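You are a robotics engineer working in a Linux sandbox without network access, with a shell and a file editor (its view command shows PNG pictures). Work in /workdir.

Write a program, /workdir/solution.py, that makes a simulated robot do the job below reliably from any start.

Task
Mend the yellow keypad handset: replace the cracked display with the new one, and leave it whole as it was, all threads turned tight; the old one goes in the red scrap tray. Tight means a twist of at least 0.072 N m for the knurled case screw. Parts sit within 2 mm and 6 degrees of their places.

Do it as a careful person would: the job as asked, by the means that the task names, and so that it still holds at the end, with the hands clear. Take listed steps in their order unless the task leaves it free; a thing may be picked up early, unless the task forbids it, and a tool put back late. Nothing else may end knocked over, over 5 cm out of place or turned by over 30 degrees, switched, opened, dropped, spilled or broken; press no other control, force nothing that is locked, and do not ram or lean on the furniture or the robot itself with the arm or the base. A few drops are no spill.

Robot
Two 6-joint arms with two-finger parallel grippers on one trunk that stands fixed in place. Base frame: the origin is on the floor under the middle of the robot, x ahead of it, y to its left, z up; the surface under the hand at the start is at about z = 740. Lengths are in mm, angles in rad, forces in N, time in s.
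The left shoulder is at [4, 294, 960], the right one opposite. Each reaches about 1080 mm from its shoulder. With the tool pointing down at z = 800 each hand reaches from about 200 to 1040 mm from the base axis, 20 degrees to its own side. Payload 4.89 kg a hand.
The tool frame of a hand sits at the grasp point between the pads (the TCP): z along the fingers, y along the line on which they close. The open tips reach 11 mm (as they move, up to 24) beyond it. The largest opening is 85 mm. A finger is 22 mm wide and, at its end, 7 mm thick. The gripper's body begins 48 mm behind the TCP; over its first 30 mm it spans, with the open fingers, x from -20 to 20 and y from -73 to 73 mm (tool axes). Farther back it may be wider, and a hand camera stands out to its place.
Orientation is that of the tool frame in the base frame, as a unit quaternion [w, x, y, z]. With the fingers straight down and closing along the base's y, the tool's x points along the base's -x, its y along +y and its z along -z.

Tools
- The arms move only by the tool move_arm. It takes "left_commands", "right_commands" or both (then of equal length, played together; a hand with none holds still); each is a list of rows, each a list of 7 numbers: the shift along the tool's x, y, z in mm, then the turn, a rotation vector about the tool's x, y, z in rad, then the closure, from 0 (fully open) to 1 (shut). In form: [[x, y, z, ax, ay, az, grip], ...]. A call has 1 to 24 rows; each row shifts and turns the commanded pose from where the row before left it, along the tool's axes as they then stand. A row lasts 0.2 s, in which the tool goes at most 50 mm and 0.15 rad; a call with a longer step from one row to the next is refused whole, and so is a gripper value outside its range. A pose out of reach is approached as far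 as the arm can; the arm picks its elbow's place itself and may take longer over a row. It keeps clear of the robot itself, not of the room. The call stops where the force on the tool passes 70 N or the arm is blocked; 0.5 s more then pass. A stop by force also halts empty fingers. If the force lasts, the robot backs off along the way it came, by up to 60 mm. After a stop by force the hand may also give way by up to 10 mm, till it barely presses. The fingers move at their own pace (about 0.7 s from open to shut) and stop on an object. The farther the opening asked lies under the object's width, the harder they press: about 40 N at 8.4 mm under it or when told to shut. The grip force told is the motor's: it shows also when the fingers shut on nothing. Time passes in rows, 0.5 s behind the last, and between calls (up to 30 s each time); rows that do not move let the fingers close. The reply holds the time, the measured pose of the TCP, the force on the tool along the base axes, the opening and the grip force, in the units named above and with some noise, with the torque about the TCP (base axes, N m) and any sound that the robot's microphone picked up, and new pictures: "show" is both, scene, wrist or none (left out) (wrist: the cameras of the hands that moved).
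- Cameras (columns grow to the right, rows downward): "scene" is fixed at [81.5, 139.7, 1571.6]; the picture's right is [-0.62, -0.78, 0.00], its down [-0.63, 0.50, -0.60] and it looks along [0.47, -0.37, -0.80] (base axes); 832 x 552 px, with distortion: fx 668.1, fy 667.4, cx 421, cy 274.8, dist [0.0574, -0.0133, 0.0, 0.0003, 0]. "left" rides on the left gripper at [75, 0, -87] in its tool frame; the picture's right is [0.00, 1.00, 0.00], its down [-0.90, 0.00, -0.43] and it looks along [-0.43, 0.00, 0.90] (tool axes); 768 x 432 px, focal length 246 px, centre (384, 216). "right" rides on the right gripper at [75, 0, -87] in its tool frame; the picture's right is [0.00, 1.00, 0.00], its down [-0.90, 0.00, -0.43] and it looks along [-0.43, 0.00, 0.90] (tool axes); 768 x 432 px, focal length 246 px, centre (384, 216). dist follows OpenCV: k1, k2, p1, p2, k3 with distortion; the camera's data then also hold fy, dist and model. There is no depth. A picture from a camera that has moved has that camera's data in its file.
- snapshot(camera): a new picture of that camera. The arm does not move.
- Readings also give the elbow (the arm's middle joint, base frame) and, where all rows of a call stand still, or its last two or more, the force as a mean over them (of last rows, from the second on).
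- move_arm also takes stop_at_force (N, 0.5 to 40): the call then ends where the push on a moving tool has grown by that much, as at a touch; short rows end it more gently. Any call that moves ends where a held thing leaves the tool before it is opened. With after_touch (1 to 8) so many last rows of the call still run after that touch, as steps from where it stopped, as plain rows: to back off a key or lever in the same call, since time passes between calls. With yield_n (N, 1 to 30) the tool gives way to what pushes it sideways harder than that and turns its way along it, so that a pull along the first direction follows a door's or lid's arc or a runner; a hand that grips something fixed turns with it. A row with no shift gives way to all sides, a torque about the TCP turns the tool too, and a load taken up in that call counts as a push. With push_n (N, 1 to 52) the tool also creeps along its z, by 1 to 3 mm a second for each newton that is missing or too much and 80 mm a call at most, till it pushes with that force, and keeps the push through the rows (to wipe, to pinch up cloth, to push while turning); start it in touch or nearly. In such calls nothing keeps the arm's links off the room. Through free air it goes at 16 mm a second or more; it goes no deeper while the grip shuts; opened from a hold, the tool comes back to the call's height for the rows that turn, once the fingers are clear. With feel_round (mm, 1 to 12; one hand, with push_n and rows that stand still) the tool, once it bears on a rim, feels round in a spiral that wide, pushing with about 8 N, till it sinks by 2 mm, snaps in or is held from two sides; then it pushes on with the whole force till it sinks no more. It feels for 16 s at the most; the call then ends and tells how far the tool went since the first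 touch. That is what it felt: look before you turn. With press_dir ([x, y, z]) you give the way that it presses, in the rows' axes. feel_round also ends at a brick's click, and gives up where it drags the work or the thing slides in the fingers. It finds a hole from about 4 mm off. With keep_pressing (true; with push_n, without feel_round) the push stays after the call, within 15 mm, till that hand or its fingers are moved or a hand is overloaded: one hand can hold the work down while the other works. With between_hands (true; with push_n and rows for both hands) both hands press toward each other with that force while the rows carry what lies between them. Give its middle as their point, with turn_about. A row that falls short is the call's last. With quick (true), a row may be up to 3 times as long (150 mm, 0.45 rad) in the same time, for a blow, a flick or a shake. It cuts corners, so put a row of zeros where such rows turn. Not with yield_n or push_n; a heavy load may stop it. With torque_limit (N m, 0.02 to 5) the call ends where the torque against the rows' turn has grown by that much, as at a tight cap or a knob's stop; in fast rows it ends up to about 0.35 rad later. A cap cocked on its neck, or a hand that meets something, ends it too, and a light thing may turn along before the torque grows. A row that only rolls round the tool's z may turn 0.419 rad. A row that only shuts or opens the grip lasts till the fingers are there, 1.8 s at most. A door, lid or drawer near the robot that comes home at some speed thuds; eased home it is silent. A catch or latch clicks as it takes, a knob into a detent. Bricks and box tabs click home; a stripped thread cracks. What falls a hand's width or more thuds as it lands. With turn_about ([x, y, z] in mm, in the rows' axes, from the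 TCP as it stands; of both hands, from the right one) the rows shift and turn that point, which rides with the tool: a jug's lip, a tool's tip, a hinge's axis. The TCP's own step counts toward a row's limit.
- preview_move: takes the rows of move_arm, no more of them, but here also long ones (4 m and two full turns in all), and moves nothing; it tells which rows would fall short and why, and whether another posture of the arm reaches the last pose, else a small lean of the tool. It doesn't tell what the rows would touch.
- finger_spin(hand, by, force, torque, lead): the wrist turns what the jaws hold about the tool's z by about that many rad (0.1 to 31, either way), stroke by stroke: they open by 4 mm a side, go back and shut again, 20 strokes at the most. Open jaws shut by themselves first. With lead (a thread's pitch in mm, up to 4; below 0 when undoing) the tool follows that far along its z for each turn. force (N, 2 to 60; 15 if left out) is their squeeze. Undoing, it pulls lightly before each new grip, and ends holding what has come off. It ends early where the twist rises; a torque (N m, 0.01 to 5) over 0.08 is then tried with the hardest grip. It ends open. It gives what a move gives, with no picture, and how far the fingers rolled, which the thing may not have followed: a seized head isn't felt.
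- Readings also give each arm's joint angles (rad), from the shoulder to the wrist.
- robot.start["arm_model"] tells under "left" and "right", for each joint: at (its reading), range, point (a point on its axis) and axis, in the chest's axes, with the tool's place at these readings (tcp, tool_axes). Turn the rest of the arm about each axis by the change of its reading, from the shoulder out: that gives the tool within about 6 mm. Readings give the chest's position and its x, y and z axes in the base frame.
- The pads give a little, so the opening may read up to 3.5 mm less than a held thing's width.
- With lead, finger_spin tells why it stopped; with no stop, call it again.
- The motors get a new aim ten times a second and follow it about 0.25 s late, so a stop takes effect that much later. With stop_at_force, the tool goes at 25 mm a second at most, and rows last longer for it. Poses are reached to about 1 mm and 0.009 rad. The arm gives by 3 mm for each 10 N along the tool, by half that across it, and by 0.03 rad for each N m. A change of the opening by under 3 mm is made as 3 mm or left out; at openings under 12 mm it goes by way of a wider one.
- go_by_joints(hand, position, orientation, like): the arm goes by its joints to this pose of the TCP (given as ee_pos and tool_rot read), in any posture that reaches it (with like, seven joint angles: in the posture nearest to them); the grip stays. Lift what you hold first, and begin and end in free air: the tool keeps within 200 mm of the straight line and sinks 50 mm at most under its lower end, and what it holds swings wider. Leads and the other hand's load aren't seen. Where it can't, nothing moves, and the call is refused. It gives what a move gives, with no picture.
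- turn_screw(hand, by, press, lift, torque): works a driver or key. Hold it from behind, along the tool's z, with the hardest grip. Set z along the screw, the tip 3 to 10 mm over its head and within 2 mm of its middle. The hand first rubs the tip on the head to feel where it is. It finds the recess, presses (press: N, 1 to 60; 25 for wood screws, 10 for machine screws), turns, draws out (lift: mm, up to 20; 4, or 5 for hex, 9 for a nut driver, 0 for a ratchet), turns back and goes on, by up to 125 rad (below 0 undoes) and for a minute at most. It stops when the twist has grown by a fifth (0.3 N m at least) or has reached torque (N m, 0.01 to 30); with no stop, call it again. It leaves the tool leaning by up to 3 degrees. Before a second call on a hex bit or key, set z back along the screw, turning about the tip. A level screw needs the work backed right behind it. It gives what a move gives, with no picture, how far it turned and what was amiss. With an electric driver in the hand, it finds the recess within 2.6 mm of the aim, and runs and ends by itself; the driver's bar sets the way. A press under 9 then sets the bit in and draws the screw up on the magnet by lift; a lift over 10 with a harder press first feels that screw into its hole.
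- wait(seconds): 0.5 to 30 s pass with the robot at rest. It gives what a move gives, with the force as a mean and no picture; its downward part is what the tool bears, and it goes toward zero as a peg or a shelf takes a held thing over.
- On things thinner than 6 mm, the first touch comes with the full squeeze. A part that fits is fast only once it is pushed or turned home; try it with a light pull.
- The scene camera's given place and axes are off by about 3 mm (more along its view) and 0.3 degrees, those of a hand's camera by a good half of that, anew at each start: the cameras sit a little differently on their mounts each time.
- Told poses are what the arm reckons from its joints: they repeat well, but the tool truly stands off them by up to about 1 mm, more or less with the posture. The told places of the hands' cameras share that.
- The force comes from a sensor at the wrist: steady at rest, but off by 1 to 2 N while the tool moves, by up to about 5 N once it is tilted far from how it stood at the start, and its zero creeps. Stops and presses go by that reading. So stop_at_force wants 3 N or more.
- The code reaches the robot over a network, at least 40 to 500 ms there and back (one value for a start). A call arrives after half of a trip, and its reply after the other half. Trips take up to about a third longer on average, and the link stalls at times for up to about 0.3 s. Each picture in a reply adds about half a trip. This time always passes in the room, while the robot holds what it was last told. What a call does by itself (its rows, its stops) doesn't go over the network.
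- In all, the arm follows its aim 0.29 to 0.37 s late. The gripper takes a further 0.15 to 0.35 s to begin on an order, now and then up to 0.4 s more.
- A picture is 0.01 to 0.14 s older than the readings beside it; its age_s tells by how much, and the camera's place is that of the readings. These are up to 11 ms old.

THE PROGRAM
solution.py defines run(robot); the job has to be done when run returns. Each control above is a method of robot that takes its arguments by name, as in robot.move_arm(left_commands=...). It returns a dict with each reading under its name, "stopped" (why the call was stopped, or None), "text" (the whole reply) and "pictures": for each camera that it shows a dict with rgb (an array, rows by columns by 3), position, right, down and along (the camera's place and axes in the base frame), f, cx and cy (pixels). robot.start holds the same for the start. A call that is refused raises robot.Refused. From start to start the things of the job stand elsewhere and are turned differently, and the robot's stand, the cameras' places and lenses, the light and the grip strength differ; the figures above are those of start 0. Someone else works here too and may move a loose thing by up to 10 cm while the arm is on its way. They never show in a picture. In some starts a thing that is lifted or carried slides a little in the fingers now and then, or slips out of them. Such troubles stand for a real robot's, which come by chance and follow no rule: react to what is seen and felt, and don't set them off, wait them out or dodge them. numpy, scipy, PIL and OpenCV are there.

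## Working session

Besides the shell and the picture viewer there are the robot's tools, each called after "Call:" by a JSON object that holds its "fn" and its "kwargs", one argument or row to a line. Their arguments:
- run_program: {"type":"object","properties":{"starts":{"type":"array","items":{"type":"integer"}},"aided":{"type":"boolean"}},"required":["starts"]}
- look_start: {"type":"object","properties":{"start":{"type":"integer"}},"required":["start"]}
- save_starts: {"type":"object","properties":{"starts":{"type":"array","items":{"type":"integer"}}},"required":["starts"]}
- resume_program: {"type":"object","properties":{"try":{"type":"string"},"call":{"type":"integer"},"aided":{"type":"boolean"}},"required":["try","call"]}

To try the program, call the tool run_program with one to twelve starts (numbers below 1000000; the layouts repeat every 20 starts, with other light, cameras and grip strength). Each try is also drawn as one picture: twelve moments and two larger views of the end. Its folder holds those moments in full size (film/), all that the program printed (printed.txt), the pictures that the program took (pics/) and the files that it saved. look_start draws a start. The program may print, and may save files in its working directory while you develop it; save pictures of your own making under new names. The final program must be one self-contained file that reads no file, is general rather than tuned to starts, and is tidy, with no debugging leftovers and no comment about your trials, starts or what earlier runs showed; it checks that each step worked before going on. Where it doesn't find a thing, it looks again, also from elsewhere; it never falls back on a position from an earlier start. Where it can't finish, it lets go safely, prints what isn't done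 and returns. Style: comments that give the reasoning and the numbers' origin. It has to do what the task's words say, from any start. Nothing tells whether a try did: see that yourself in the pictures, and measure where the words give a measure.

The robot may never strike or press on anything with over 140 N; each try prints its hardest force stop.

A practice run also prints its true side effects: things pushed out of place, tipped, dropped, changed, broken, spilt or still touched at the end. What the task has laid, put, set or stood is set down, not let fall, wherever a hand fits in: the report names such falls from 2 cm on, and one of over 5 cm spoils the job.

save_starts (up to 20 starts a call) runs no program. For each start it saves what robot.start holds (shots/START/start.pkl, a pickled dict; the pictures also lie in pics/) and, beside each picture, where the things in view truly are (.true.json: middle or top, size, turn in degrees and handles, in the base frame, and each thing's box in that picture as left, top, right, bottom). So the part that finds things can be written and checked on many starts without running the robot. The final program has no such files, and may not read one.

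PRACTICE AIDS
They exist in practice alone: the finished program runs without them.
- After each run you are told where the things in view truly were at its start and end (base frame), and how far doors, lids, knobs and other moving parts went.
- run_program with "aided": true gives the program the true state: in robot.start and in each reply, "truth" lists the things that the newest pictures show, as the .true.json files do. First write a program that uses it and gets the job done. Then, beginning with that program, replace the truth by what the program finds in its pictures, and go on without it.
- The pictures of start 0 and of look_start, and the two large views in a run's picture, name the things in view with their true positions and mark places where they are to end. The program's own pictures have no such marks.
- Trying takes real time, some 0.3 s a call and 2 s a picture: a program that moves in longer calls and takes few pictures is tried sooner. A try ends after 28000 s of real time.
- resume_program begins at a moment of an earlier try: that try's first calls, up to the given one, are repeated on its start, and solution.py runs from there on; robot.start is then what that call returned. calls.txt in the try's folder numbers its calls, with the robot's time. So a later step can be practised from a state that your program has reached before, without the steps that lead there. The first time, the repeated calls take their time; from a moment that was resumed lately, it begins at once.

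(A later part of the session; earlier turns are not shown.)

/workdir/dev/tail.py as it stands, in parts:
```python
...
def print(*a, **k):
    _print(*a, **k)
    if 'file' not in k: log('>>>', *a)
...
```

View /tmp/ends.png

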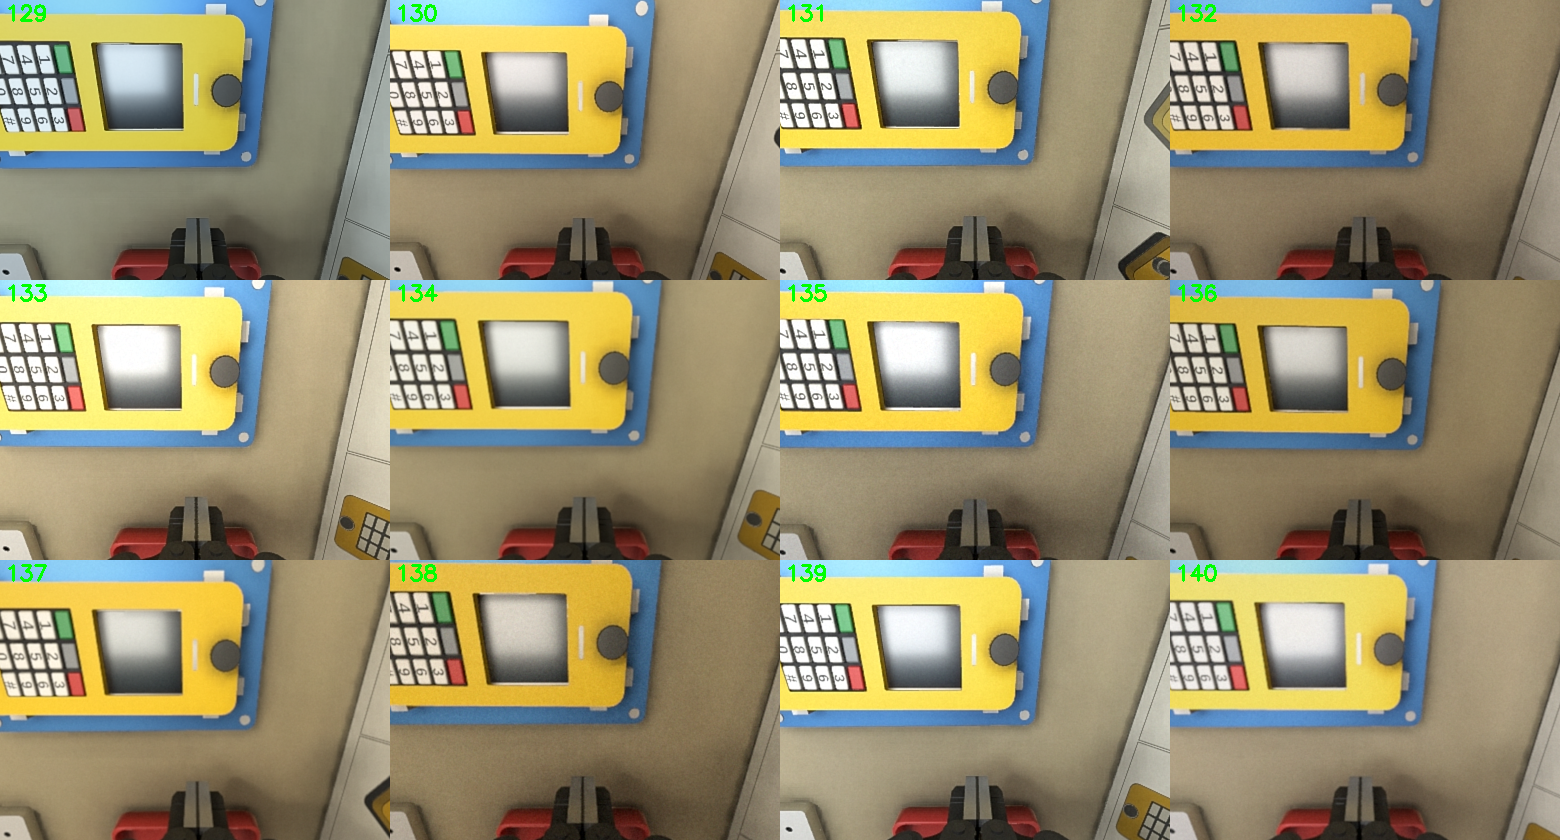

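```bash
cd /workdir && python - <<'E'
import glob,cv2,numpy as np
ims=[]
for n in ['169','184','197','202','204','228','230','256','271','283']:
    im=cv2.imread(f'/workdir/runs/071_start131/pics/{n}_right.png')[20:320,200:570].copy()
    cv2.putText(im,n,(5,20),0,0.7,(0,255,0),2)
    ims.append(im)
cv2.imwrite('/tmp/m.png',np.vstack([np.hstack(ims[i:i+5]) for i in range(0,10,5)]))
E
```

```text
(no output)
```

View /tmp/m.png

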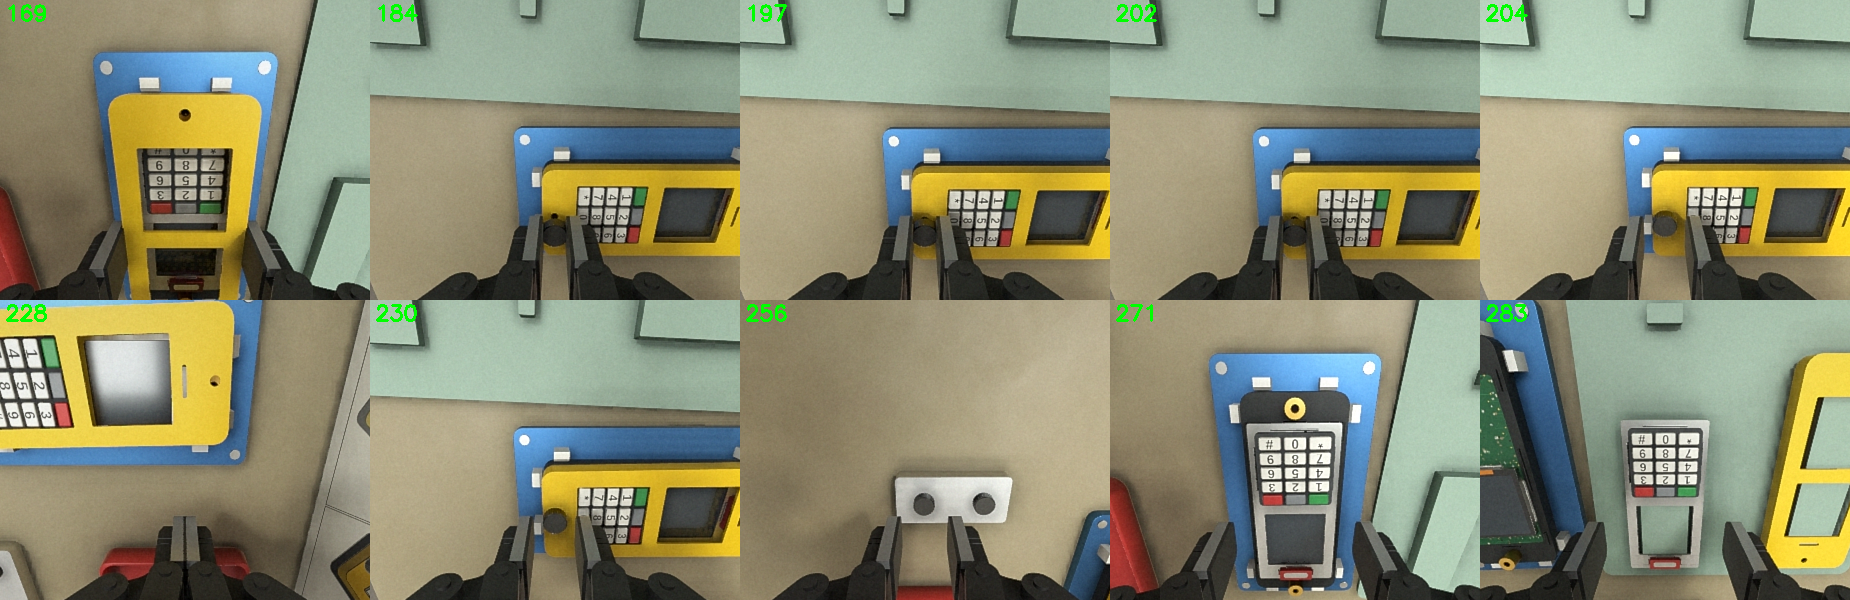

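Call:
{"fn": "run_program", "kwargs": {
  "starts": [141,142,143,144,145,146,147,148,149,150,151,152]
}}

```text
start 141: the program ran to its end; ended at 691 s after 283 calls; force stops 0; side effects: none; picture: runs/072_start141/film.png
truly, at the start (base frame, mm): new display middle [600.0, -132.0, 754.0], turned -94.0 degrees; display retainer middle [735.0, -260.0, 765.0], turned -90.0 degrees; keypad middle [707.0, -260.0, 771.0], turned -90.0 degrees; yellow front cover middle [735.0, -260.0, 768.0], turned -90.0 degrees; knurled case screw middle [674.0, -260.0, 774.0], turned -90.0 degrees; knurled case screw middle [796.0, -260.0, 774.0], turned -90.0 degrees; cracked display middle [755.0, -260.0, 764.0], turned -90.0 degrees; red scrap tray top [775.0, -440.0, 744.0], turned -90.0 degrees; processor shield middle [615.0, 109.0, 754.0], turned -90.0 degrees; zoom camera middle [670.0, 109.0, 754.0], turned -90.0 degrees; vibration motor middle [615.0, 161.0, 755.0], turned -90.0 degrees; spares board middle [704.0, -79.0, 749.0], turned -94.0 degrees; wide camera middle [670.0, 161.0, 754.0], turned -90.0 degrees; charging port module middle [615.0, 213.0, 755.0], turned -90.0 degrees; lens ring middle [725.0, 161.0, 754.0], turned -90.0 degrees; sim holder middle [670.0, 213.0, 754.0], turned -90.0 degrees
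truly, at the end (base frame, mm): new display middle [755.0, -260.0, 764.0], turned -90.0 degrees; display retainer middle [735.0, -260.0, 765.0], turned -90.0 degrees; keypad middle [707.0, -260.0, 771.0], turned -90.0 degrees; yellow front cover middle [735.0, -260.0, 768.0], turned -90.0 degrees; knurled case screw middle [674.0, -260.0, 774.0], turned -126.0 degrees; knurled case screw middle [796.0, -260.0, 774.0], turned -125.0 degrees; cracked display middle [775.0, -440.0, 746.0], turned -90.0 degrees; red scrap tray top [775.0, -440.0, 744.0], turned -90.0 degrees; handset body middle [735.0, -260.0, 762.0], turned -90.0 degrees; screw block middle [635.0, -410.0, 746.0], turned -90.0 degrees; spares board middle [704.0, -79.0, 749.0], turned -94.0 degrees; red scrap tray middle [775.0, -440.0, 751.0], turned -90.0 degrees; repair leaflet middle [972.0, -263.0, 873.0], turned -91.0 degrees; speaker module middle [615.0, 265.0, 755.0], turned -90.0 degrees; charging port module middle [615.0, 213.0, 755.0], turned -90.0 degrees; vibration motor middle [615.0, 161.0, 755.0], turned -90.0 degrees
done: find and measure the handset
done: find spares board, screw block and scrap tray
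done: take out the case screws
done: lift off cover and retainer
done: put the cracked display in the scrap tray
done: fit the new display
done: put back retainer, keypad and earpiece
done: put back the cover
lower screw: twist 0.097 N m after 32.2 rad
lower screw: head +0.1 mm against before
upper screw: it has slid in the fingers
upper screw: twist 0.106 N m after 32.2 rad
upper screw: head -0.1 mm against before
lower screw: twist 0.103 N m after 1.0 rad
done: turn the case screws tight

start 142: the program ran to its end; ended at 545 s after 243 calls; force stops 0; side effects: none; picture: runs/072_start142/film.png
truly, at the start (base frame, mm): new display middle [560.0, -123.0, 754.0], turned -88.0 degrees; display retainer middle [685.0, -260.0, 765.0], turned -90.0 degrees; keypad middle [657.0, -260.0, 771.0], turned -90.0 degrees; yellow front cover middle [685.0, -260.0, 768.0], turned -90.0 degrees; knurled case screw middle [624.0, -260.0, 774.0], turned -90.0 degrees; knurled case screw middle [746.0, -260.0, 774.0], turned -90.0 degrees; cracked display middle [705.0, -260.0, 764.0], turned -90.0 degrees; red scrap tray top [725.0, -440.0, 744.0], turned -90.0 degrees; processor shield middle [565.0, 109.0, 754.0], turned -90.0 degrees; zoom camera middle [620.0, 109.0, 754.0], turned -90.0 degrees; screw block middle [585.0, -410.0, 746.0], turned -90.0 degrees; vibration motor middle [565.0, 161.0, 755.0], turned -90.0 degrees; wide camera middle [620.0, 161.0, 754.0], turned -90.0 degrees; lens ring middle [675.0, 161.0, 754.0], turned -90.0 degrees; spares board middle [658.0, -59.0, 749.0], turned -88.0 degrees; charging port module middle [565.0, 213.0, 755.0], turned -90.0 degrees
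truly, at the end (base frame, mm): new display middle [705.0, -260.0, 764.0], turned -90.0 degrees; display retainer middle [685.0, -260.0, 765.0], turned -90.0 degrees; keypad middle [657.0, -260.0, 771.0], turned -90.0 degrees; yellow front cover middle [685.0, -260.0, 768.0], turned -90.0 degrees; knurled case screw middle [624.0, -260.0, 774.0], turned -128.0 degrees; knurled case screw middle [746.0, -260.0, 774.0], turned -128.0 degrees; cracked display middle [725.0, -440.0, 746.0], turned -90.0 degrees; red scrap tray top [725.0, -440.0, 744.0], turned -90.0 degrees; handset body middle [685.0, -260.0, 762.0], turned -90.0 degrees; screw block middle [585.0, -410.0, 746.0], turned -90.0 degrees; red scrap tray middle [725.0, -440.0, 751.0], turned -90.0 degrees; spares board middle [658.0, -59.0, 749.0], turned -88.0 degrees; speaker module middle [565.0, 265.0, 755.0], turned -90.0 degrees; repair leaflet middle [939.0, -292.0, 873.0], turned -87.0 degrees; charging port module middle [565.0, 213.0, 755.0], turned -90.0 degrees; radio shield middle [620.0, 265.0, 754.0], turned -90.0 degrees
done: find and measure the handset
done: find spares board, screw block and scrap tray
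done: take out the case screws
done: lift off cover and retainer
done: put the cracked display in the scrap tray
done: fit the new display
done: put back retainer, keypad and earpiece
done: put back the cover
lower screw: twist 0.097 N m after 32.5 rad
lower screw: head +0.1 mm against before
upper screw: twist 0.098 N m after 34.3 rad
upper screw: head +0.1 mm against before
lower screw: twist 0.092 N m after 1.0 rad
done: turn the case screws tight

start 143: the program ran to its end; ended at 510 s after 235 calls; force stops 0; side effects: none; picture: runs/072_start143/film.png
truly, at the start (base frame, mm): new display middle [506.0, -93.0, 754.0], turned -80.0 degrees; display retainer middle [635.0, -210.0, 765.0], turned -90.0 degrees; keypad middle [607.0, -210.0, 771.0], turned -90.0 degrees; yellow front cover middle [635.0, -210.0, 768.0], turned -90.0 degrees; knurled case screw middle [574.0, -210.0, 774.0], turned -90.0 degrees; knurled case screw middle [696.0, -210.0, 774.0], turned -90.0 degrees; cracked display middle [655.0, -210.0, 764.0], turned -90.0 degrees; red scrap tray top [675.0, -390.0, 744.0], turned -90.0 degrees; spares board middle [593.0, -16.0, 749.0], turned -80.0 degrees; screw block middle [535.0, -360.0, 746.0], turned -90.0 degrees; zoom camera middle [570.0, 159.0, 754.0], turned -90.0 degrees; processor shield middle [515.0, 159.0, 754.0], turned -90.0 degrees; module bracket middle [690.0, 159.0, 754.0], turned -90.0 degrees; wide camera middle [570.0, 211.0, 754.0], turned -90.0 degrees; vibration motor middle [515.0, 211.0, 755.0], turned -90.0 degrees; lens ring middle [625.0, 211.0, 754.0], turned -90.0 degrees
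truly, at the end (base frame, mm): new display middle [655.0, -210.0, 764.0], turned -90.0 degrees; display retainer middle [635.0, -210.0, 765.0], turned -90.0 degrees; keypad middle [608.0, -210.0, 771.0], turned -90.0 degrees; yellow front cover middle [635.0, -210.0, 768.0], turned -90.0 degrees; knurled case screw middle [574.0, -210.0, 774.0], turned -147.0 degrees; knurled case screw middle [696.0, -210.0, 774.0], turned -140.0 degrees; cracked display middle [676.0, -390.0, 746.0], turned -90.0 degrees; red scrap tray top [675.0, -390.0, 744.0], turned -90.0 degrees; handset body middle [635.0, -210.0, 762.0], turned -90.0 degrees; screw block middle [535.0, -360.0, 746.0], turned -90.0 degrees; spares board middle [593.0, -16.0, 749.0], turned -80.0 degrees; red scrap tray middle [675.0, -390.0, 751.0], turned -90.0 degrees; speaker module middle [515.0, 315.0, 755.0], turned -90.0 degrees; charging port module middle [515.0, 263.0, 755.0], turned -90.0 degrees; vibration motor middle [515.0, 211.0, 755.0], turned -90.0 degrees; radio shield middle [570.0, 315.0, 754.0], turned -90.0 degrees
done: find and measure the handset
done: find spares board, screw block and scrap tray
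done: take out the case screws
done: lift off cover and retainer
done: put the cracked display in the scrap tray
done: fit the new display
done: put back retainer, keypad and earpiece
done: put back the cover
lower screw: twist 0.113 N m after 32.2 rad
lower screw: head -0.1 mm against before
upper screw: twist 0.131 N m after 32.2 rad
upper screw: head +0.1 mm against before
lower screw: twist 0.115 N m after 1.4 rad
done: turn the case screws tight

start 144: the program ran to its end; ended at 526 s after 228 calls; force stops 0; side effects: none; picture: runs/072_start144/film.png
truly, at the start (base frame, mm): new display middle [496.0, -48.0, 754.0], turned -97.0 degrees; display retainer middle [635.0, -210.0, 765.0], turned -90.0 degrees; keypad middle [607.0, -210.0, 771.0], turned -90.0 degrees; yellow front cover middle [635.0, -210.0, 768.0], turned -90.0 degrees; knurled case screw middle [574.0, -210.0, 774.0], turned -90.0 degrees; knurled case screw middle [696.0, -210.0, 774.0], turned -90.0 degrees; cracked display middle [655.0, -210.0, 764.0], turned -90.0 degrees; red scrap tray top [675.0, -390.0, 744.0], turned -90.0 degrees; screw block middle [535.0, -360.0, 746.0], turned -90.0 degrees; spares board middle [603.0, -1.0, 749.0], turned -97.0 degrees; handset body middle [635.0, -210.0, 762.0], turned -90.0 degrees; red scrap tray middle [675.0, -390.0, 751.0], turned -90.0 degrees; zoom camera middle [570.0, 159.0, 754.0], turned -90.0 degrees; processor shield middle [515.0, 159.0, 754.0], turned -90.0 degrees; module bracket middle [690.0, 159.0, 754.0], turned -90.0 degrees; wide camera middle [570.0, 211.0, 754.0], turned -90.0 degrees
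truly, at the end (base frame, mm): new display middle [655.0, -210.0, 764.0], turned -90.0 degrees; display retainer middle [635.0, -210.0, 765.0], turned -90.0 degrees; keypad middle [607.0, -210.0, 771.0], turned -90.0 degrees; yellow front cover middle [635.0, -210.0, 768.0], turned -90.0 degrees; knurled case screw middle [574.0, -210.0, 774.0], turned -143.0 degrees; knurled case screw middle [696.0, -210.0, 774.0], turned -142.0 degrees; cracked display middle [675.0, -390.0, 746.0], turned -90.0 degrees; red scrap tray top [675.0, -390.0, 744.0], turned -90.0 degrees; handset body middle [635.0, -210.0, 762.0], turned -90.0 degrees; screw block middle [535.0, -360.0, 746.0], turned -90.0 degrees; red scrap tray middle [675.0, -390.0, 751.0], turned -90.0 degrees; spares board middle [603.0, -1.0, 749.0], turned -97.0 degrees; speaker module middle [515.0, 315.0, 755.0], turned -90.0 degrees; charging port module middle [515.0, 263.0, 755.0], turned -90.0 degrees; vibration motor middle [515.0, 211.0, 755.0], turned -90.0 degrees; repair leaflet middle [884.0, -159.0, 873.0], turned -87.0 degrees
done: find and measure the handset
done: find spares board, screw block and scrap tray
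done: take out the case screws
done: lift off cover and retainer
done: put the cracked display in the scrap tray
done: fit the new display
done: put back retainer, keypad and earpiece
done: put back the cover
lower screw: twist 0.099 N m after 32.2 rad
lower screw: head +0.1 mm against before
upper screw: twist 0.102 N m after 32.2 rad
upper screw: head +0.3 mm against before
lower screw: twist 0.108 N m after 1.0 rad
done: turn the case screws tight

start 145: the program ran to its end; ended at 546 s after 241 calls; force stops 0; side effects: none; picture: runs/072_start145/film.png
truly, at the start (base frame, mm): new display middle [484.0, -98.0, 754.0], turned -90.0 degrees; display retainer middle [635.0, -210.0, 765.0], turned -90.0 degrees; keypad middle [607.0, -210.0, 771.0], turned -90.0 degrees; yellow front cover middle [635.0, -210.0, 768.0], turned -90.0 degrees; knurled case screw middle [574.0, -210.0, 774.0], turned -90.0 degrees; knurled case screw middle [696.0, -210.0, 774.0], turned -90.0 degrees; cracked display middle [655.0, -210.0, 764.0], turned -90.0 degrees; red scrap tray top [675.0, -390.0, 744.0], turned -90.0 degrees; spares board middle [584.0, -38.0, 749.0], turned -90.0 degrees; zoom camera middle [570.0, 159.0, 754.0], turned -90.0 degrees; processor shield middle [515.0, 159.0, 754.0], turned -90.0 degrees; screw block middle [535.0, -360.0, 746.0], turned -90.0 degrees; wide camera middle [570.0, 211.0, 754.0], turned -90.0 degrees; vibration motor middle [515.0, 211.0, 755.0], turned -90.0 degrees; module bracket middle [690.0, 159.0, 754.0], turned -90.0 degrees; lens ring middle [625.0, 211.0, 754.0], turned -90.0 degrees
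truly, at the end (base frame, mm): new display middle [655.0, -210.0, 764.0], turned -90.0 degrees; display retainer middle [635.0, -210.0, 765.0], turned -90.0 degrees; keypad middle [607.0, -210.0, 771.0], turned -90.0 degrees; yellow front cover middle [636.0, -210.0, 768.0], turned -90.0 degrees; knurled case screw middle [574.0, -210.0, 774.0], turned -144.0 degrees; knurled case screw middle [696.0, -210.0, 774.0], turned -145.0 degrees; cracked display middle [675.0, -390.0, 746.0], turned -91.0 degrees; red scrap tray top [675.0, -390.0, 744.0], turned -90.0 degrees; handset body middle [635.0, -210.0, 762.0], turned -90.0 degrees; screw block middle [535.0, -360.0, 746.0], turned -90.0 degrees; spares board middle [584.0, -38.0, 749.0], turned -90.0 degrees; red scrap tray middle [675.0, -390.0, 751.0], turned -90.0 degrees; speaker module middle [515.0, 315.0, 755.0], turned -90.0 degrees; charging port module middle [515.0, 263.0, 755.0], turned -90.0 degrees; vibration motor middle [515.0, 211.0, 755.0], turned -90.0 degrees; radio shield middle [570.0, 315.0, 754.0], turned -90.0 degrees
done: find and measure the handset
done: find spares board, screw block and scrap tray
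done: take out the case screws
done: lift off cover and retainer
done: put the cracked display in the scrap tray
done: fit the new display
done: put back retainer, keypad and earpiece
done: put back the cover
lower screw: twist 0.099 N m after 32.5 rad
lower screw: head -0.3 mm against before
upper screw: twist 0.099 N m after 32.5 rad
upper screw: head -0.2 mm against before
lower screw: twist 0.108 N m after 1.4 rad
done: turn the case screws tight

start 146: the program ran to its end; ended at 947 s after 416 calls; force stops 0; side effects: none; picture: runs/072_start146/film.png
truly, at the start (base frame, mm): new display middle [491.0, -154.0, 754.0], turned -95.0 degrees; display retainer middle [635.0, -310.0, 765.0], turned -90.0 degrees; keypad middle [607.0, -310.0, 771.0], turned -90.0 degrees; yellow front cover middle [635.0, -310.0, 768.0], turned -90.0 degrees; knurled case screw middle [574.0, -310.0, 774.0], turned -90.0 degrees; knurled case screw middle [696.0, -310.0, 774.0], turned -90.0 degrees; cracked display middle [655.0, -310.0, 764.0], turned -90.0 degrees; red scrap tray top [675.0, -490.0, 744.0], turned -90.0 degrees; module bracket middle [690.0, 59.0, 754.0], turned -90.0 degrees; zoom camera middle [570.0, 59.0, 754.0], turned -90.0 degrees; lens ring middle [625.0, 111.0, 754.0], turned -90.0 degrees; wide camera middle [570.0, 111.0, 754.0], turned -90.0 degrees; camera bezel middle [690.0, 137.0, 754.0], turned -90.0 degrees; spares board middle [596.0, -102.0, 749.0], turned -95.0 degrees; processor shield middle [515.0, 59.0, 754.0], turned -90.0 degrees; module parts board middle [610.0, 137.0, 748.0], turned -90.0 degrees
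truly, at the end (base frame, mm): new display middle [655.0, -310.0, 764.0], turned -90.0 degrees; display retainer middle [635.0, -310.0, 765.0], turned -90.0 degrees; keypad middle [607.0, -310.0, 771.0], turned -90.0 degrees; yellow front cover middle [634.0, -310.0, 768.0], turned -90.0 degrees; knurled case screw middle [574.0, -310.0, 774.0], turned -166.0 degrees; knurled case screw middle [696.0, -310.0, 774.0], turned -122.0 degrees; cracked display middle [675.0, -490.0, 746.0], turned -91.0 degrees; red scrap tray top [675.0, -490.0, 744.0], turned -90.0 degrees; handset body middle [635.0, -310.0, 762.0], turned -90.0 degrees; screw block middle [535.0, -460.0, 746.0], turned -90.0 degrees; red scrap tray middle [675.0, -490.0, 751.0], turned -90.0 degrees; spares board middle [596.0, -102.0, 749.0], turned -95.0 degrees; repair leaflet middle [865.0, -270.0, 873.0], turned -91.0 degrees; speaker module middle [515.0, 215.0, 755.0], turned -90.0 degrees; radio shield middle [570.0, 215.0, 754.0], turned -90.0 degrees; charging port module middle [515.0, 163.0, 755.0], turned -90.0 degrees
done: find and measure the handset
done: find spares board, screw block and scrap tray
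done: take out the case screws
done: lift off cover and retainer
done: put the cracked display in the scrap tray
new display: stopped in row 16 (right hand): the held thing left the tool; the commanded pose is now the measured one
done: fit the new display
done: put back retainer, keypad and earpiece
done: put back the cover
lower screw: it does not stand in its hole
lower screw: stopped in row 6 (right hand): the held thing left the tool; the commanded pose is now the measured one
lower screw: twist 0.100 N m after 32.2 rad
lower screw: head -0.1 mm against before
upper screw: twist 0.112 N m after 32.2 rad
upper screw: head -0.0 mm against before
lower screw: twist 0.092 N m after 6.3 rad
done: turn the case screws tight

start 147: the program ran to its end; ended at 562 s after 255 calls; force stops 0; side effects: none; picture: runs/072_start147/film.png
truly, at the start (base frame, mm): new display middle [613.0, -115.0, 754.0], turned -85.0 degrees; display retainer middle [735.0, -260.0, 765.0], turned -90.0 degrees; keypad middle [707.0, -260.0, 771.0], turned -90.0 degrees; yellow front cover middle [735.0, -260.0, 768.0], turned -90.0 degrees; knurled case screw middle [674.0, -260.0, 774.0], turned -90.0 degrees; knurled case screw middle [796.0, -260.0, 774.0], turned -90.0 degrees; cracked display middle [755.0, -260.0, 764.0], turned -90.0 degrees; red scrap tray top [775.0, -440.0, 744.0], turned -90.0 degrees; processor shield middle [615.0, 109.0, 754.0], turned -90.0 degrees; zoom camera middle [670.0, 109.0, 754.0], turned -90.0 degrees; vibration motor middle [615.0, 161.0, 755.0], turned -90.0 degrees; spares board middle [708.0, -47.0, 749.0], turned -85.0 degrees; wide camera middle [670.0, 161.0, 754.0], turned -90.0 degrees; charging port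 module middle [615.0, 213.0, 755.0], turned -90.0 degrees; lens ring middle [725.0, 161.0, 754.0], turned -90.0 degrees; sim holder middle [670.0, 213.0, 754.0], turned -90.0 degrees
truly, at the end (base frame, mm): new display middle [755.0, -260.0, 764.0], turned -91.0 degrees; display retainer middle [735.0, -260.0, 765.0], turned -91.0 degrees; keypad middle [707.0, -259.0, 771.0], turned -91.0 degrees; yellow front cover middle [735.0, -260.0, 768.0], turned -90.0 degrees; knurled case screw middle [674.0, -260.0, 774.0], turned -129.0 degrees; knurled case screw middle [796.0, -260.0, 774.0], turned -125.0 degrees; cracked display middle [775.0, -440.0, 746.0], turned -90.0 degrees; red scrap tray top [775.0, -440.0, 744.0], turned -90.0 degrees; handset body middle [735.0, -260.0, 762.0], turned -90.0 degrees; screw block middle [636.0, -410.0, 746.0], turned -91.0 degrees; red scrap tray middle [775.0, -440.0, 751.0], turned -90.0 degrees; spares board middle [708.0, -47.0, 749.0], turned -85.0 degrees; repair leaflet middle [982.0, -279.0, 873.0], turned -92.0 degrees; speaker module middle [615.0, 265.0, 755.0], turned -90.0 degrees; charging port module middle [615.0, 213.0, 755.0], turned -90.0 degrees; vibration motor middle [615.0, 161.0, 755.0], turned -90.0 degrees
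done: find and measure the handset
done: find spares board, screw block and scrap tray
done: take out the case screws
done: lift off cover and retainer
done: put the cracked display in the scrap tray
done: fit the new display
done: put back retainer, keypad and earpiece
done: put back the cover
lower screw: twist 0.093 N m after 32.9 rad
lower screw: head -0.1 mm against before
upper screw: twist 0.094 N m after 32.2 rad
upper screw: head -0.3 mm against before
lower screw: twist 0.095 N m after 1.0 rad
done: turn the case screws tight

start 148: the program ran to its end; ended at 566 s after 243 calls; force stops 0; side effects: none; picture: runs/072_start148/film.png
truly, at the start (base frame, mm): new display middle [537.0, -51.0, 754.0], turned -90.0 degrees; display retainer middle [685.0, -210.0, 765.0], turned -90.0 degrees; keypad middle [657.0, -210.0, 771.0], turned -90.0 degrees; yellow front cover middle [685.0, -210.0, 768.0], turned -90.0 degrees; knurled case screw middle [624.0, -210.0, 774.0], turned -90.0 degrees; knurled case screw middle [746.0, -210.0, 774.0], turned -90.0 degrees; cracked display middle [705.0, -210.0, 764.0], turned -90.0 degrees; red scrap tray top [725.0, -390.0, 744.0], turned -90.0 degrees; processor shield middle [565.0, 159.0, 754.0], turned -90.0 degrees; zoom camera middle [620.0, 159.0, 754.0], turned -90.0 degrees; vibration motor middle [565.0, 211.0, 755.0], turned -90.0 degrees; wide camera middle [620.0, 211.0, 754.0], turned -90.0 degrees; screw block middle [585.0, -360.0, 746.0], turned -90.0 degrees; spares board middle [636.0, 9.0, 749.0], turned -90.0 degrees; charging port module middle [565.0, 263.0, 755.0], turned -90.0 degrees; lens ring middle [675.0, 211.0, 754.0], turned -90.0 degrees
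truly, at the end (base frame, mm): new display middle [705.0, -210.0, 764.0], turned -90.0 degrees; display retainer middle [685.0, -210.0, 765.0], turned -90.0 degrees; keypad middle [658.0, -210.0, 771.0], turned -90.0 degrees; yellow front cover middle [685.0, -210.0, 768.0], turned -90.0 degrees; knurled case screw middle [624.0, -210.0, 774.0], turned -148.0 degrees; knurled case screw middle [746.0, -210.0, 774.0], turned -133.0 degrees; cracked display middle [725.0, -390.0, 746.0], turned -90.0 degrees; red scrap tray top [725.0, -390.0, 744.0], turned -90.0 degrees; handset body middle [685.0, -210.0, 762.0], turned -90.0 degrees; screw block middle [585.0, -360.0, 746.0], turned -90.0 degrees; red scrap tray middle [725.0, -390.0, 751.0], turned -90.0 degrees; spares board middle [636.0, 9.0, 749.0], turned -90.0 degrees; repair leaflet middle [915.0, -230.0, 873.0], turned -86.0 degrees; speaker module middle [565.0, 315.0, 755.0], turned -90.0 degrees; charging port module middle [565.0, 263.0, 755.0], turned -90.0 degrees; vibration motor middle [565.0, 211.0, 755.0], turned -90.0 degrees
done: find and measure the handset
done: find spares board, screw block and scrap tray
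done: take out the case screws
done: lift off cover and retainer
done: put the cracked display in the scrap tray
done: fit the new display
done: put back retainer, keypad and earpiece
done: put back the cover
lower screw: twist 0.124 N m after 32.2 rad
lower screw: head +0.1 mm against before
upper screw: twist 0.092 N m after 31.8 rad
upper screw: head -0.0 mm against before
lower screw: twist 0.115 N m after 1.4 rad
done: turn the case screws tight

start 149: the program ran to its end; ended at 567 s after 266 calls; force stops 0; side effects: none; picture: runs/072_start149/film.png
truly, at the start (base frame, mm): new display middle [489.0, -104.0, 754.0], turned -94.0 degrees; display retainer middle [635.0, -210.0, 765.0], turned -90.0 degrees; keypad middle [607.0, -210.0, 771.0], turned -90.0 degrees; yellow front cover middle [635.0, -210.0, 768.0], turned -90.0 degrees; knurled case screw middle [574.0, -210.0, 774.0], turned -90.0 degrees; knurled case screw middle [696.0, -210.0, 774.0], turned -90.0 degrees; cracked display middle [655.0, -210.0, 764.0], turned -90.0 degrees; red scrap tray top [675.0, -390.0, 744.0], turned -90.0 degrees; screw block middle [535.0, -360.0, 746.0], turned -90.0 degrees; zoom camera middle [570.0, 159.0, 754.0], turned -90.0 degrees; processor shield middle [515.0, 159.0, 754.0], turned -90.0 degrees; spares board middle [593.0, -51.0, 749.0], turned -94.0 degrees; handset body middle [635.0, -210.0, 762.0], turned -90.0 degrees; wide camera middle [570.0, 211.0, 754.0], turned -90.0 degrees; vibration motor middle [515.0, 211.0, 755.0], turned -90.0 degrees; red scrap tray middle [675.0, -390.0, 751.0], turned -90.0 degrees
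truly, at the end (base frame, mm): new display middle [655.0, -210.0, 764.0], turned -91.0 degrees; display retainer middle [635.0, -210.0, 765.0], turned -90.0 degrees; keypad middle [607.0, -210.0, 771.0], turned -90.0 degrees; yellow front cover middle [635.0, -210.0, 768.0], turned -90.0 degrees; knurled case screw middle [574.0, -210.0, 774.0], turned -139.0 degrees; knurled case screw middle [696.0, -210.0, 774.0], turned -148.0 degrees; cracked display middle [675.0, -390.0, 746.0], turned -90.0 degrees; red scrap tray top [675.0, -390.0, 744.0], turned -90.0 degrees; handset body middle [635.0, -210.0, 762.0], turned -90.0 degrees; screw block middle [536.0, -360.0, 746.0], turned -91.0 degrees; spares board middle [593.0, -51.0, 749.0], turned -94.0 degrees; red scrap tray middle [675.0, -390.0, 751.0], turned -90.0 degrees; speaker module middle [515.0, 315.0, 755.0], turned -90.0 degrees; charging port module middle [515.0, 263.0, 755.0], turned -90.0 degrees; repair leaflet middle [876.0, -190.0, 873.0], turned -88.0 degrees; vibration motor middle [515.0, 211.0, 755.0], turned -90.0 degrees
done: find and measure the handset
done: find spares board, screw block and scrap tray
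done: take out the case screws
done: lift off cover and retainer
done: put the cracked display in the scrap tray
done: fit the new display
done: put back retainer, keypad and earpiece
done: put back the cover
lower screw: twist 0.105 N m after 32.2 rad
lower screw: head +0.1 mm against before
upper screw: twist 0.119 N m after 32.2 rad
upper screw: head -0.0 mm against before
lower screw: twist 0.095 N m after 1.0 rad
done: turn the case screws tight

start 150: the program ran to its end; ended at 827 s after 379 calls; force stops 0; side effects: none; picture: runs/072_start150/film.png
truly, at the start (base frame, mm): new display middle [500.0, -164.0, 754.0], turned -87.0 degrees; display retainer middle [635.0, -260.0, 765.0], turned -90.0 degrees; keypad middle [607.0, -260.0, 771.0], turned -90.0 degrees; yellow front cover middle [635.0, -260.0, 768.0], turned -90.0 degrees; knurled case screw middle [574.0, -260.0, 774.0], turned -90.0 degrees; knurled case screw middle [696.0, -260.0, 774.0], turned -90.0 degrees; cracked display middle [655.0, -260.0, 764.0], turned -90.0 degrees; red scrap tray top [675.0, -440.0, 744.0], turned -90.0 degrees; zoom camera middle [570.0, 109.0, 754.0], turned -90.0 degrees; processor shield middle [515.0, 109.0, 754.0], turned -90.0 degrees; screw block middle [535.0, -410.0, 746.0], turned -90.0 degrees; wide camera middle [570.0, 161.0, 754.0], turned -90.0 degrees; spares board middle [597.0, -99.0, 749.0], turned -87.0 degrees; vibration motor middle [515.0, 161.0, 755.0], turned -90.0 degrees; module bracket middle [690.0, 109.0, 754.0], turned -90.0 degrees; lens ring middle [625.0, 161.0, 754.0], turned -90.0 degrees
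truly, at the end (base frame, mm): new display middle [655.0, -260.0, 764.0], turned -90.0 degrees; display retainer middle [636.0, -261.0, 765.0], turned -90.0 degrees; keypad middle [608.0, -260.0, 771.0], turned -90.0 degrees; yellow front cover middle [635.0, -260.0, 768.0], turned -90.0 degrees; knurled case screw middle [575.0, -260.0, 774.0], turned -125.0 degrees; knurled case screw middle [535.0, -389.0, 753.0], turned -47.0 degrees; cracked display middle [675.0, -439.0, 746.0], turned -90.0 degrees; red scrap tray top [675.0, -440.0, 744.0], turned -90.0 degrees; screw block middle [535.0, -409.0, 746.0], turned -90.0 degrees; red scrap tray middle [675.0, -440.0, 751.0], turned -90.0 degrees; handset body middle [635.0, -260.0, 762.0], turned -90.0 degrees; speaker module middle [515.0, 265.0, 755.0], turned -90.0 degrees; charging port module middle [515.0, 213.0, 755.0], turned -90.0 degrees; radio shield middle [570.0, 265.0, 754.0], turned -90.0 degrees; sim holder middle [570.0, 213.0, 754.0], turned -90.0 degrees; vibration motor middle [515.0, 161.0, 755.0], turned -90.0 degrees
done: find and measure the handset
done: find spares board, screw block and scrap tray
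done: take out the case screws
done: lift off cover and retainer
done: put the cracked display in the scrap tray
done: fit the new display
done: put back retainer, keypad and earpiece
done: put back the cover
lower screw: twist 0.100 N m after 32.2 rad
lower screw: head -0.1 mm against before
upper screw: stopped in row 8 (right hand): the held thing left the tool; the commanded pose is now the measured one
upper screw: stopped in row 6 (right hand): the held thing left the tool; the commanded pose is now the measured one
stopped: the upper screw cannot be picked up. Not done: turn the case screws tight

start 151: the program ran to its end; ended at 561 s after 238 calls; force stops 0; side effects: none; picture: runs/072_start151/film.png
truly, at the start (base frame, mm): new display middle [491.0, -106.0, 754.0], turned -93.0 degrees; display retainer middle [635.0, -210.0, 765.0], turned -90.0 degrees; keypad middle [607.0, -210.0, 771.0], turned -90.0 degrees; yellow front cover middle [635.0, -210.0, 768.0], turned -90.0 degrees; knurled case screw middle [574.0, -210.0, 774.0], turned -90.0 degrees; knurled case screw middle [696.0, -210.0, 774.0], turned -90.0 degrees; cracked display middle [655.0, -210.0, 764.0], turned -90.0 degrees; red scrap tray top [675.0, -390.0, 744.0], turned -90.0 degrees; spares board middle [593.0, -50.0, 749.0], turned -93.0 degrees; zoom camera middle [570.0, 159.0, 754.0], turned -90.0 degrees; processor shield middle [515.0, 159.0, 754.0], turned -90.0 degrees; module bracket middle [690.0, 159.0, 754.0], turned -90.0 degrees; wide camera middle [570.0, 211.0, 754.0], turned -90.0 degrees; vibration motor middle [515.0, 211.0, 755.0], turned -90.0 degrees; lens ring middle [625.0, 211.0, 754.0], turned -90.0 degrees; screw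 block middle [535.0, -360.0, 746.0], turned -90.0 degrees
truly, at the end (base frame, mm): new display middle [655.0, -210.0, 764.0], turned -90.0 degrees; display retainer middle [635.0, -210.0, 765.0], turned -90.0 degrees; keypad middle [607.0, -210.0, 771.0], turned -90.0 degrees; yellow front cover middle [635.0, -210.0, 768.0], turned -90.0 degrees; knurled case screw middle [574.0, -210.0, 774.0], turned -138.0 degrees; knurled case screw middle [696.0, -210.0, 774.0], turned -136.0 degrees; cracked display middle [676.0, -390.0, 746.0], turned -90.0 degrees; red scrap tray top [675.0, -390.0, 744.0], turned -90.0 degrees; handset body middle [635.0, -210.0, 762.0], turned -90.0 degrees; screw block middle [535.0, -360.0, 746.0], turned -90.0 degrees; spares board middle [593.0, -50.0, 749.0], turned -93.0 degrees; red scrap tray middle [675.0, -390.0, 751.0], turned -90.0 degrees; speaker module middle [515.0, 315.0, 755.0], turned -90.0 degrees; charging port module middle [515.0, 263.0, 755.0], turned -90.0 degrees; repair leaflet middle [871.0, -283.0, 873.0], turned -89.0 degrees; vibration motor middle [515.0, 211.0, 755.0], turned -90.0 degrees
done: find and measure the handset
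done: find spares board, screw block and scrap tray
done: take out the case screws
done: lift off cover and retainer
done: put the cracked display in the scrap tray
done: fit the new display
done: put back retainer, keypad and earpiece
done: put back the cover
lower screw: twist 0.094 N m after 31.8 rad
lower screw: head -0.0 mm against before
upper screw: twist 0.092 N m after 31.8 rad
upper screw: head -0.1 mm against before
lower screw: twist 0.113 N m after 1.0 rad
done: turn the case screws tight

start 152: the program ran to its end; ended at 650 s after 248 calls; force stops 0; side effects: none; picture: runs/072_start152/film.png
truly, at the start (base frame, mm): new display middle [397.0, -70.0, 754.0], turned -103.0 degrees; display retainer middle [535.0, -210.0, 765.0], turned -90.0 degrees; keypad middle [507.0, -210.0, 771.0], turned -90.0 degrees; yellow front cover middle [535.0, -210.0, 768.0], turned -90.0 degrees; knurled case screw middle [474.0, -210.0, 774.0], turned -90.0 degrees; knurled case screw middle [596.0, -210.0, 774.0], turned -90.0 degrees; cracked display middle [555.0, -210.0, 764.0], turned -90.0 degrees; red scrap tray top [575.0, -390.0, 744.0], turned -90.0 degrees; screw block middle [435.0, -360.0, 746.0], turned -90.0 degrees; red scrap tray middle [575.0, -390.0, 751.0], turned -90.0 degrees; handset body middle [535.0, -210.0, 762.0], turned -90.0 degrees; module bracket middle [590.0, 159.0, 754.0], turned -90.0 degrees; spares board middle [508.0, -35.0, 749.0], turned -103.0 degrees; zoom camera middle [470.0, 159.0, 754.0], turned -90.0 degrees; lens ring middle [525.0, 211.0, 754.0], turned -90.0 degrees; processor shield middle [415.0, 159.0, 754.0], turned -90.0 degrees
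truly, at the end (base frame, mm): new display middle [555.0, -210.0, 764.0], turned -90.0 degrees; display retainer middle [535.0, -210.0, 765.0], turned -90.0 degrees; keypad middle [507.0, -209.0, 771.0], turned -90.0 degrees; yellow front cover middle [535.0, -210.0, 768.0], turned -90.0 degrees; knurled case screw middle [474.0, -210.0, 774.0], turned -143.0 degrees; knurled case screw middle [596.0, -210.0, 774.0], turned -141.0 degrees; cracked display middle [576.0, -390.0, 746.0], turned -91.0 degrees; red scrap tray top [575.0, -390.0, 744.0], turned -90.0 degrees; handset body middle [535.0, -210.0, 762.0], turned -90.0 degrees; screw block middle [436.0, -360.0, 746.0], turned -91.0 degrees; spares board middle [508.0, -35.0, 749.0], turned -103.0 degrees; red scrap tray middle [575.0, -390.0, 751.0], turned -90.0 degrees; radio shield middle [470.0, 315.0, 754.0], turned -90.0 degrees; speaker module middle [415.0, 315.0, 755.0], turned -90.0 degrees; sim holder middle [470.0, 263.0, 754.0], turned -90.0 degrees; charging port module middle [415.0, 263.0, 755.0], turned -90.0 degrees
done: find and measure the handset
done: find spares board, screw block and scrap tray
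done: take out the case screws
done: lift off cover and retainer
done: put the cracked display in the scrap tray
done: fit the new display
done: put back retainer, keypad and earpiece
done: put back the cover
lower screw: twist 0.092 N m after 32.2 rad
lower screw: head -0.1 mm against before
upper screw: twist 0.092 N m after 32.2 rad
upper screw: head -0.3 mm against before
lower screw: twist 0.110 N m after 1.4 rad
done: turn the case screws tight
```

```bash
cd /workdir && cat > dev/mont.py <<'E'
"""python dev/mont.py run_folder first last [cols] [x0 x1 y0 y1] -> /tmp/m.png"""
import glob,cv2,numpy as np,sys
d,a,b=sys.argv[1],int(sys.argv[2]),int(sys.argv[3]); cols=int(sys.argv[4]) if len(sys.argv)>4 else 7
x0,x1,y0,y1=map(int,sys.argv[5:9]) if len(sys.argv)>8 else (260,510,80,300)
ims=[]
for f in sorted(glob.glob(f'/workdir/runs/{d}/pics/*_right.png')):
    n=int(f.split('/')[-1][:3])
    if a<=n<=b:
        im=cv2.imread(f)[y0:y1,x0:x1].copy(); cv2.putText(im,str(n),(5,20),0,0.7,(0,255,0),2); ims.append(im)
print(len(ims))
while len(ims)%cols: ims.append(0*ims[0])
cv2.imwrite('/tmp/m.png',np.vstack([np.hstack(ims[i:i+cols]) for i in range(0,len(ims),cols)]))
E
python dev/mont.py 072_start150 225 999 8; ls runs/072_start150/pics | grep png | tail -62 | cut -c1-3 | tr '\n' ' '
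```

```text
39
111 117 119 125 130 133 139 145 147 155 160 162 165 167 172 178 180 182 188 196 209 211 213 241 244 246 253 255 257 260 262 264 277 279 281 292 294 296 298 300 303 316 318 320 329 338 340 342 355 357 359 369 377 379 381 394 396 398 408 416 418 420 
```

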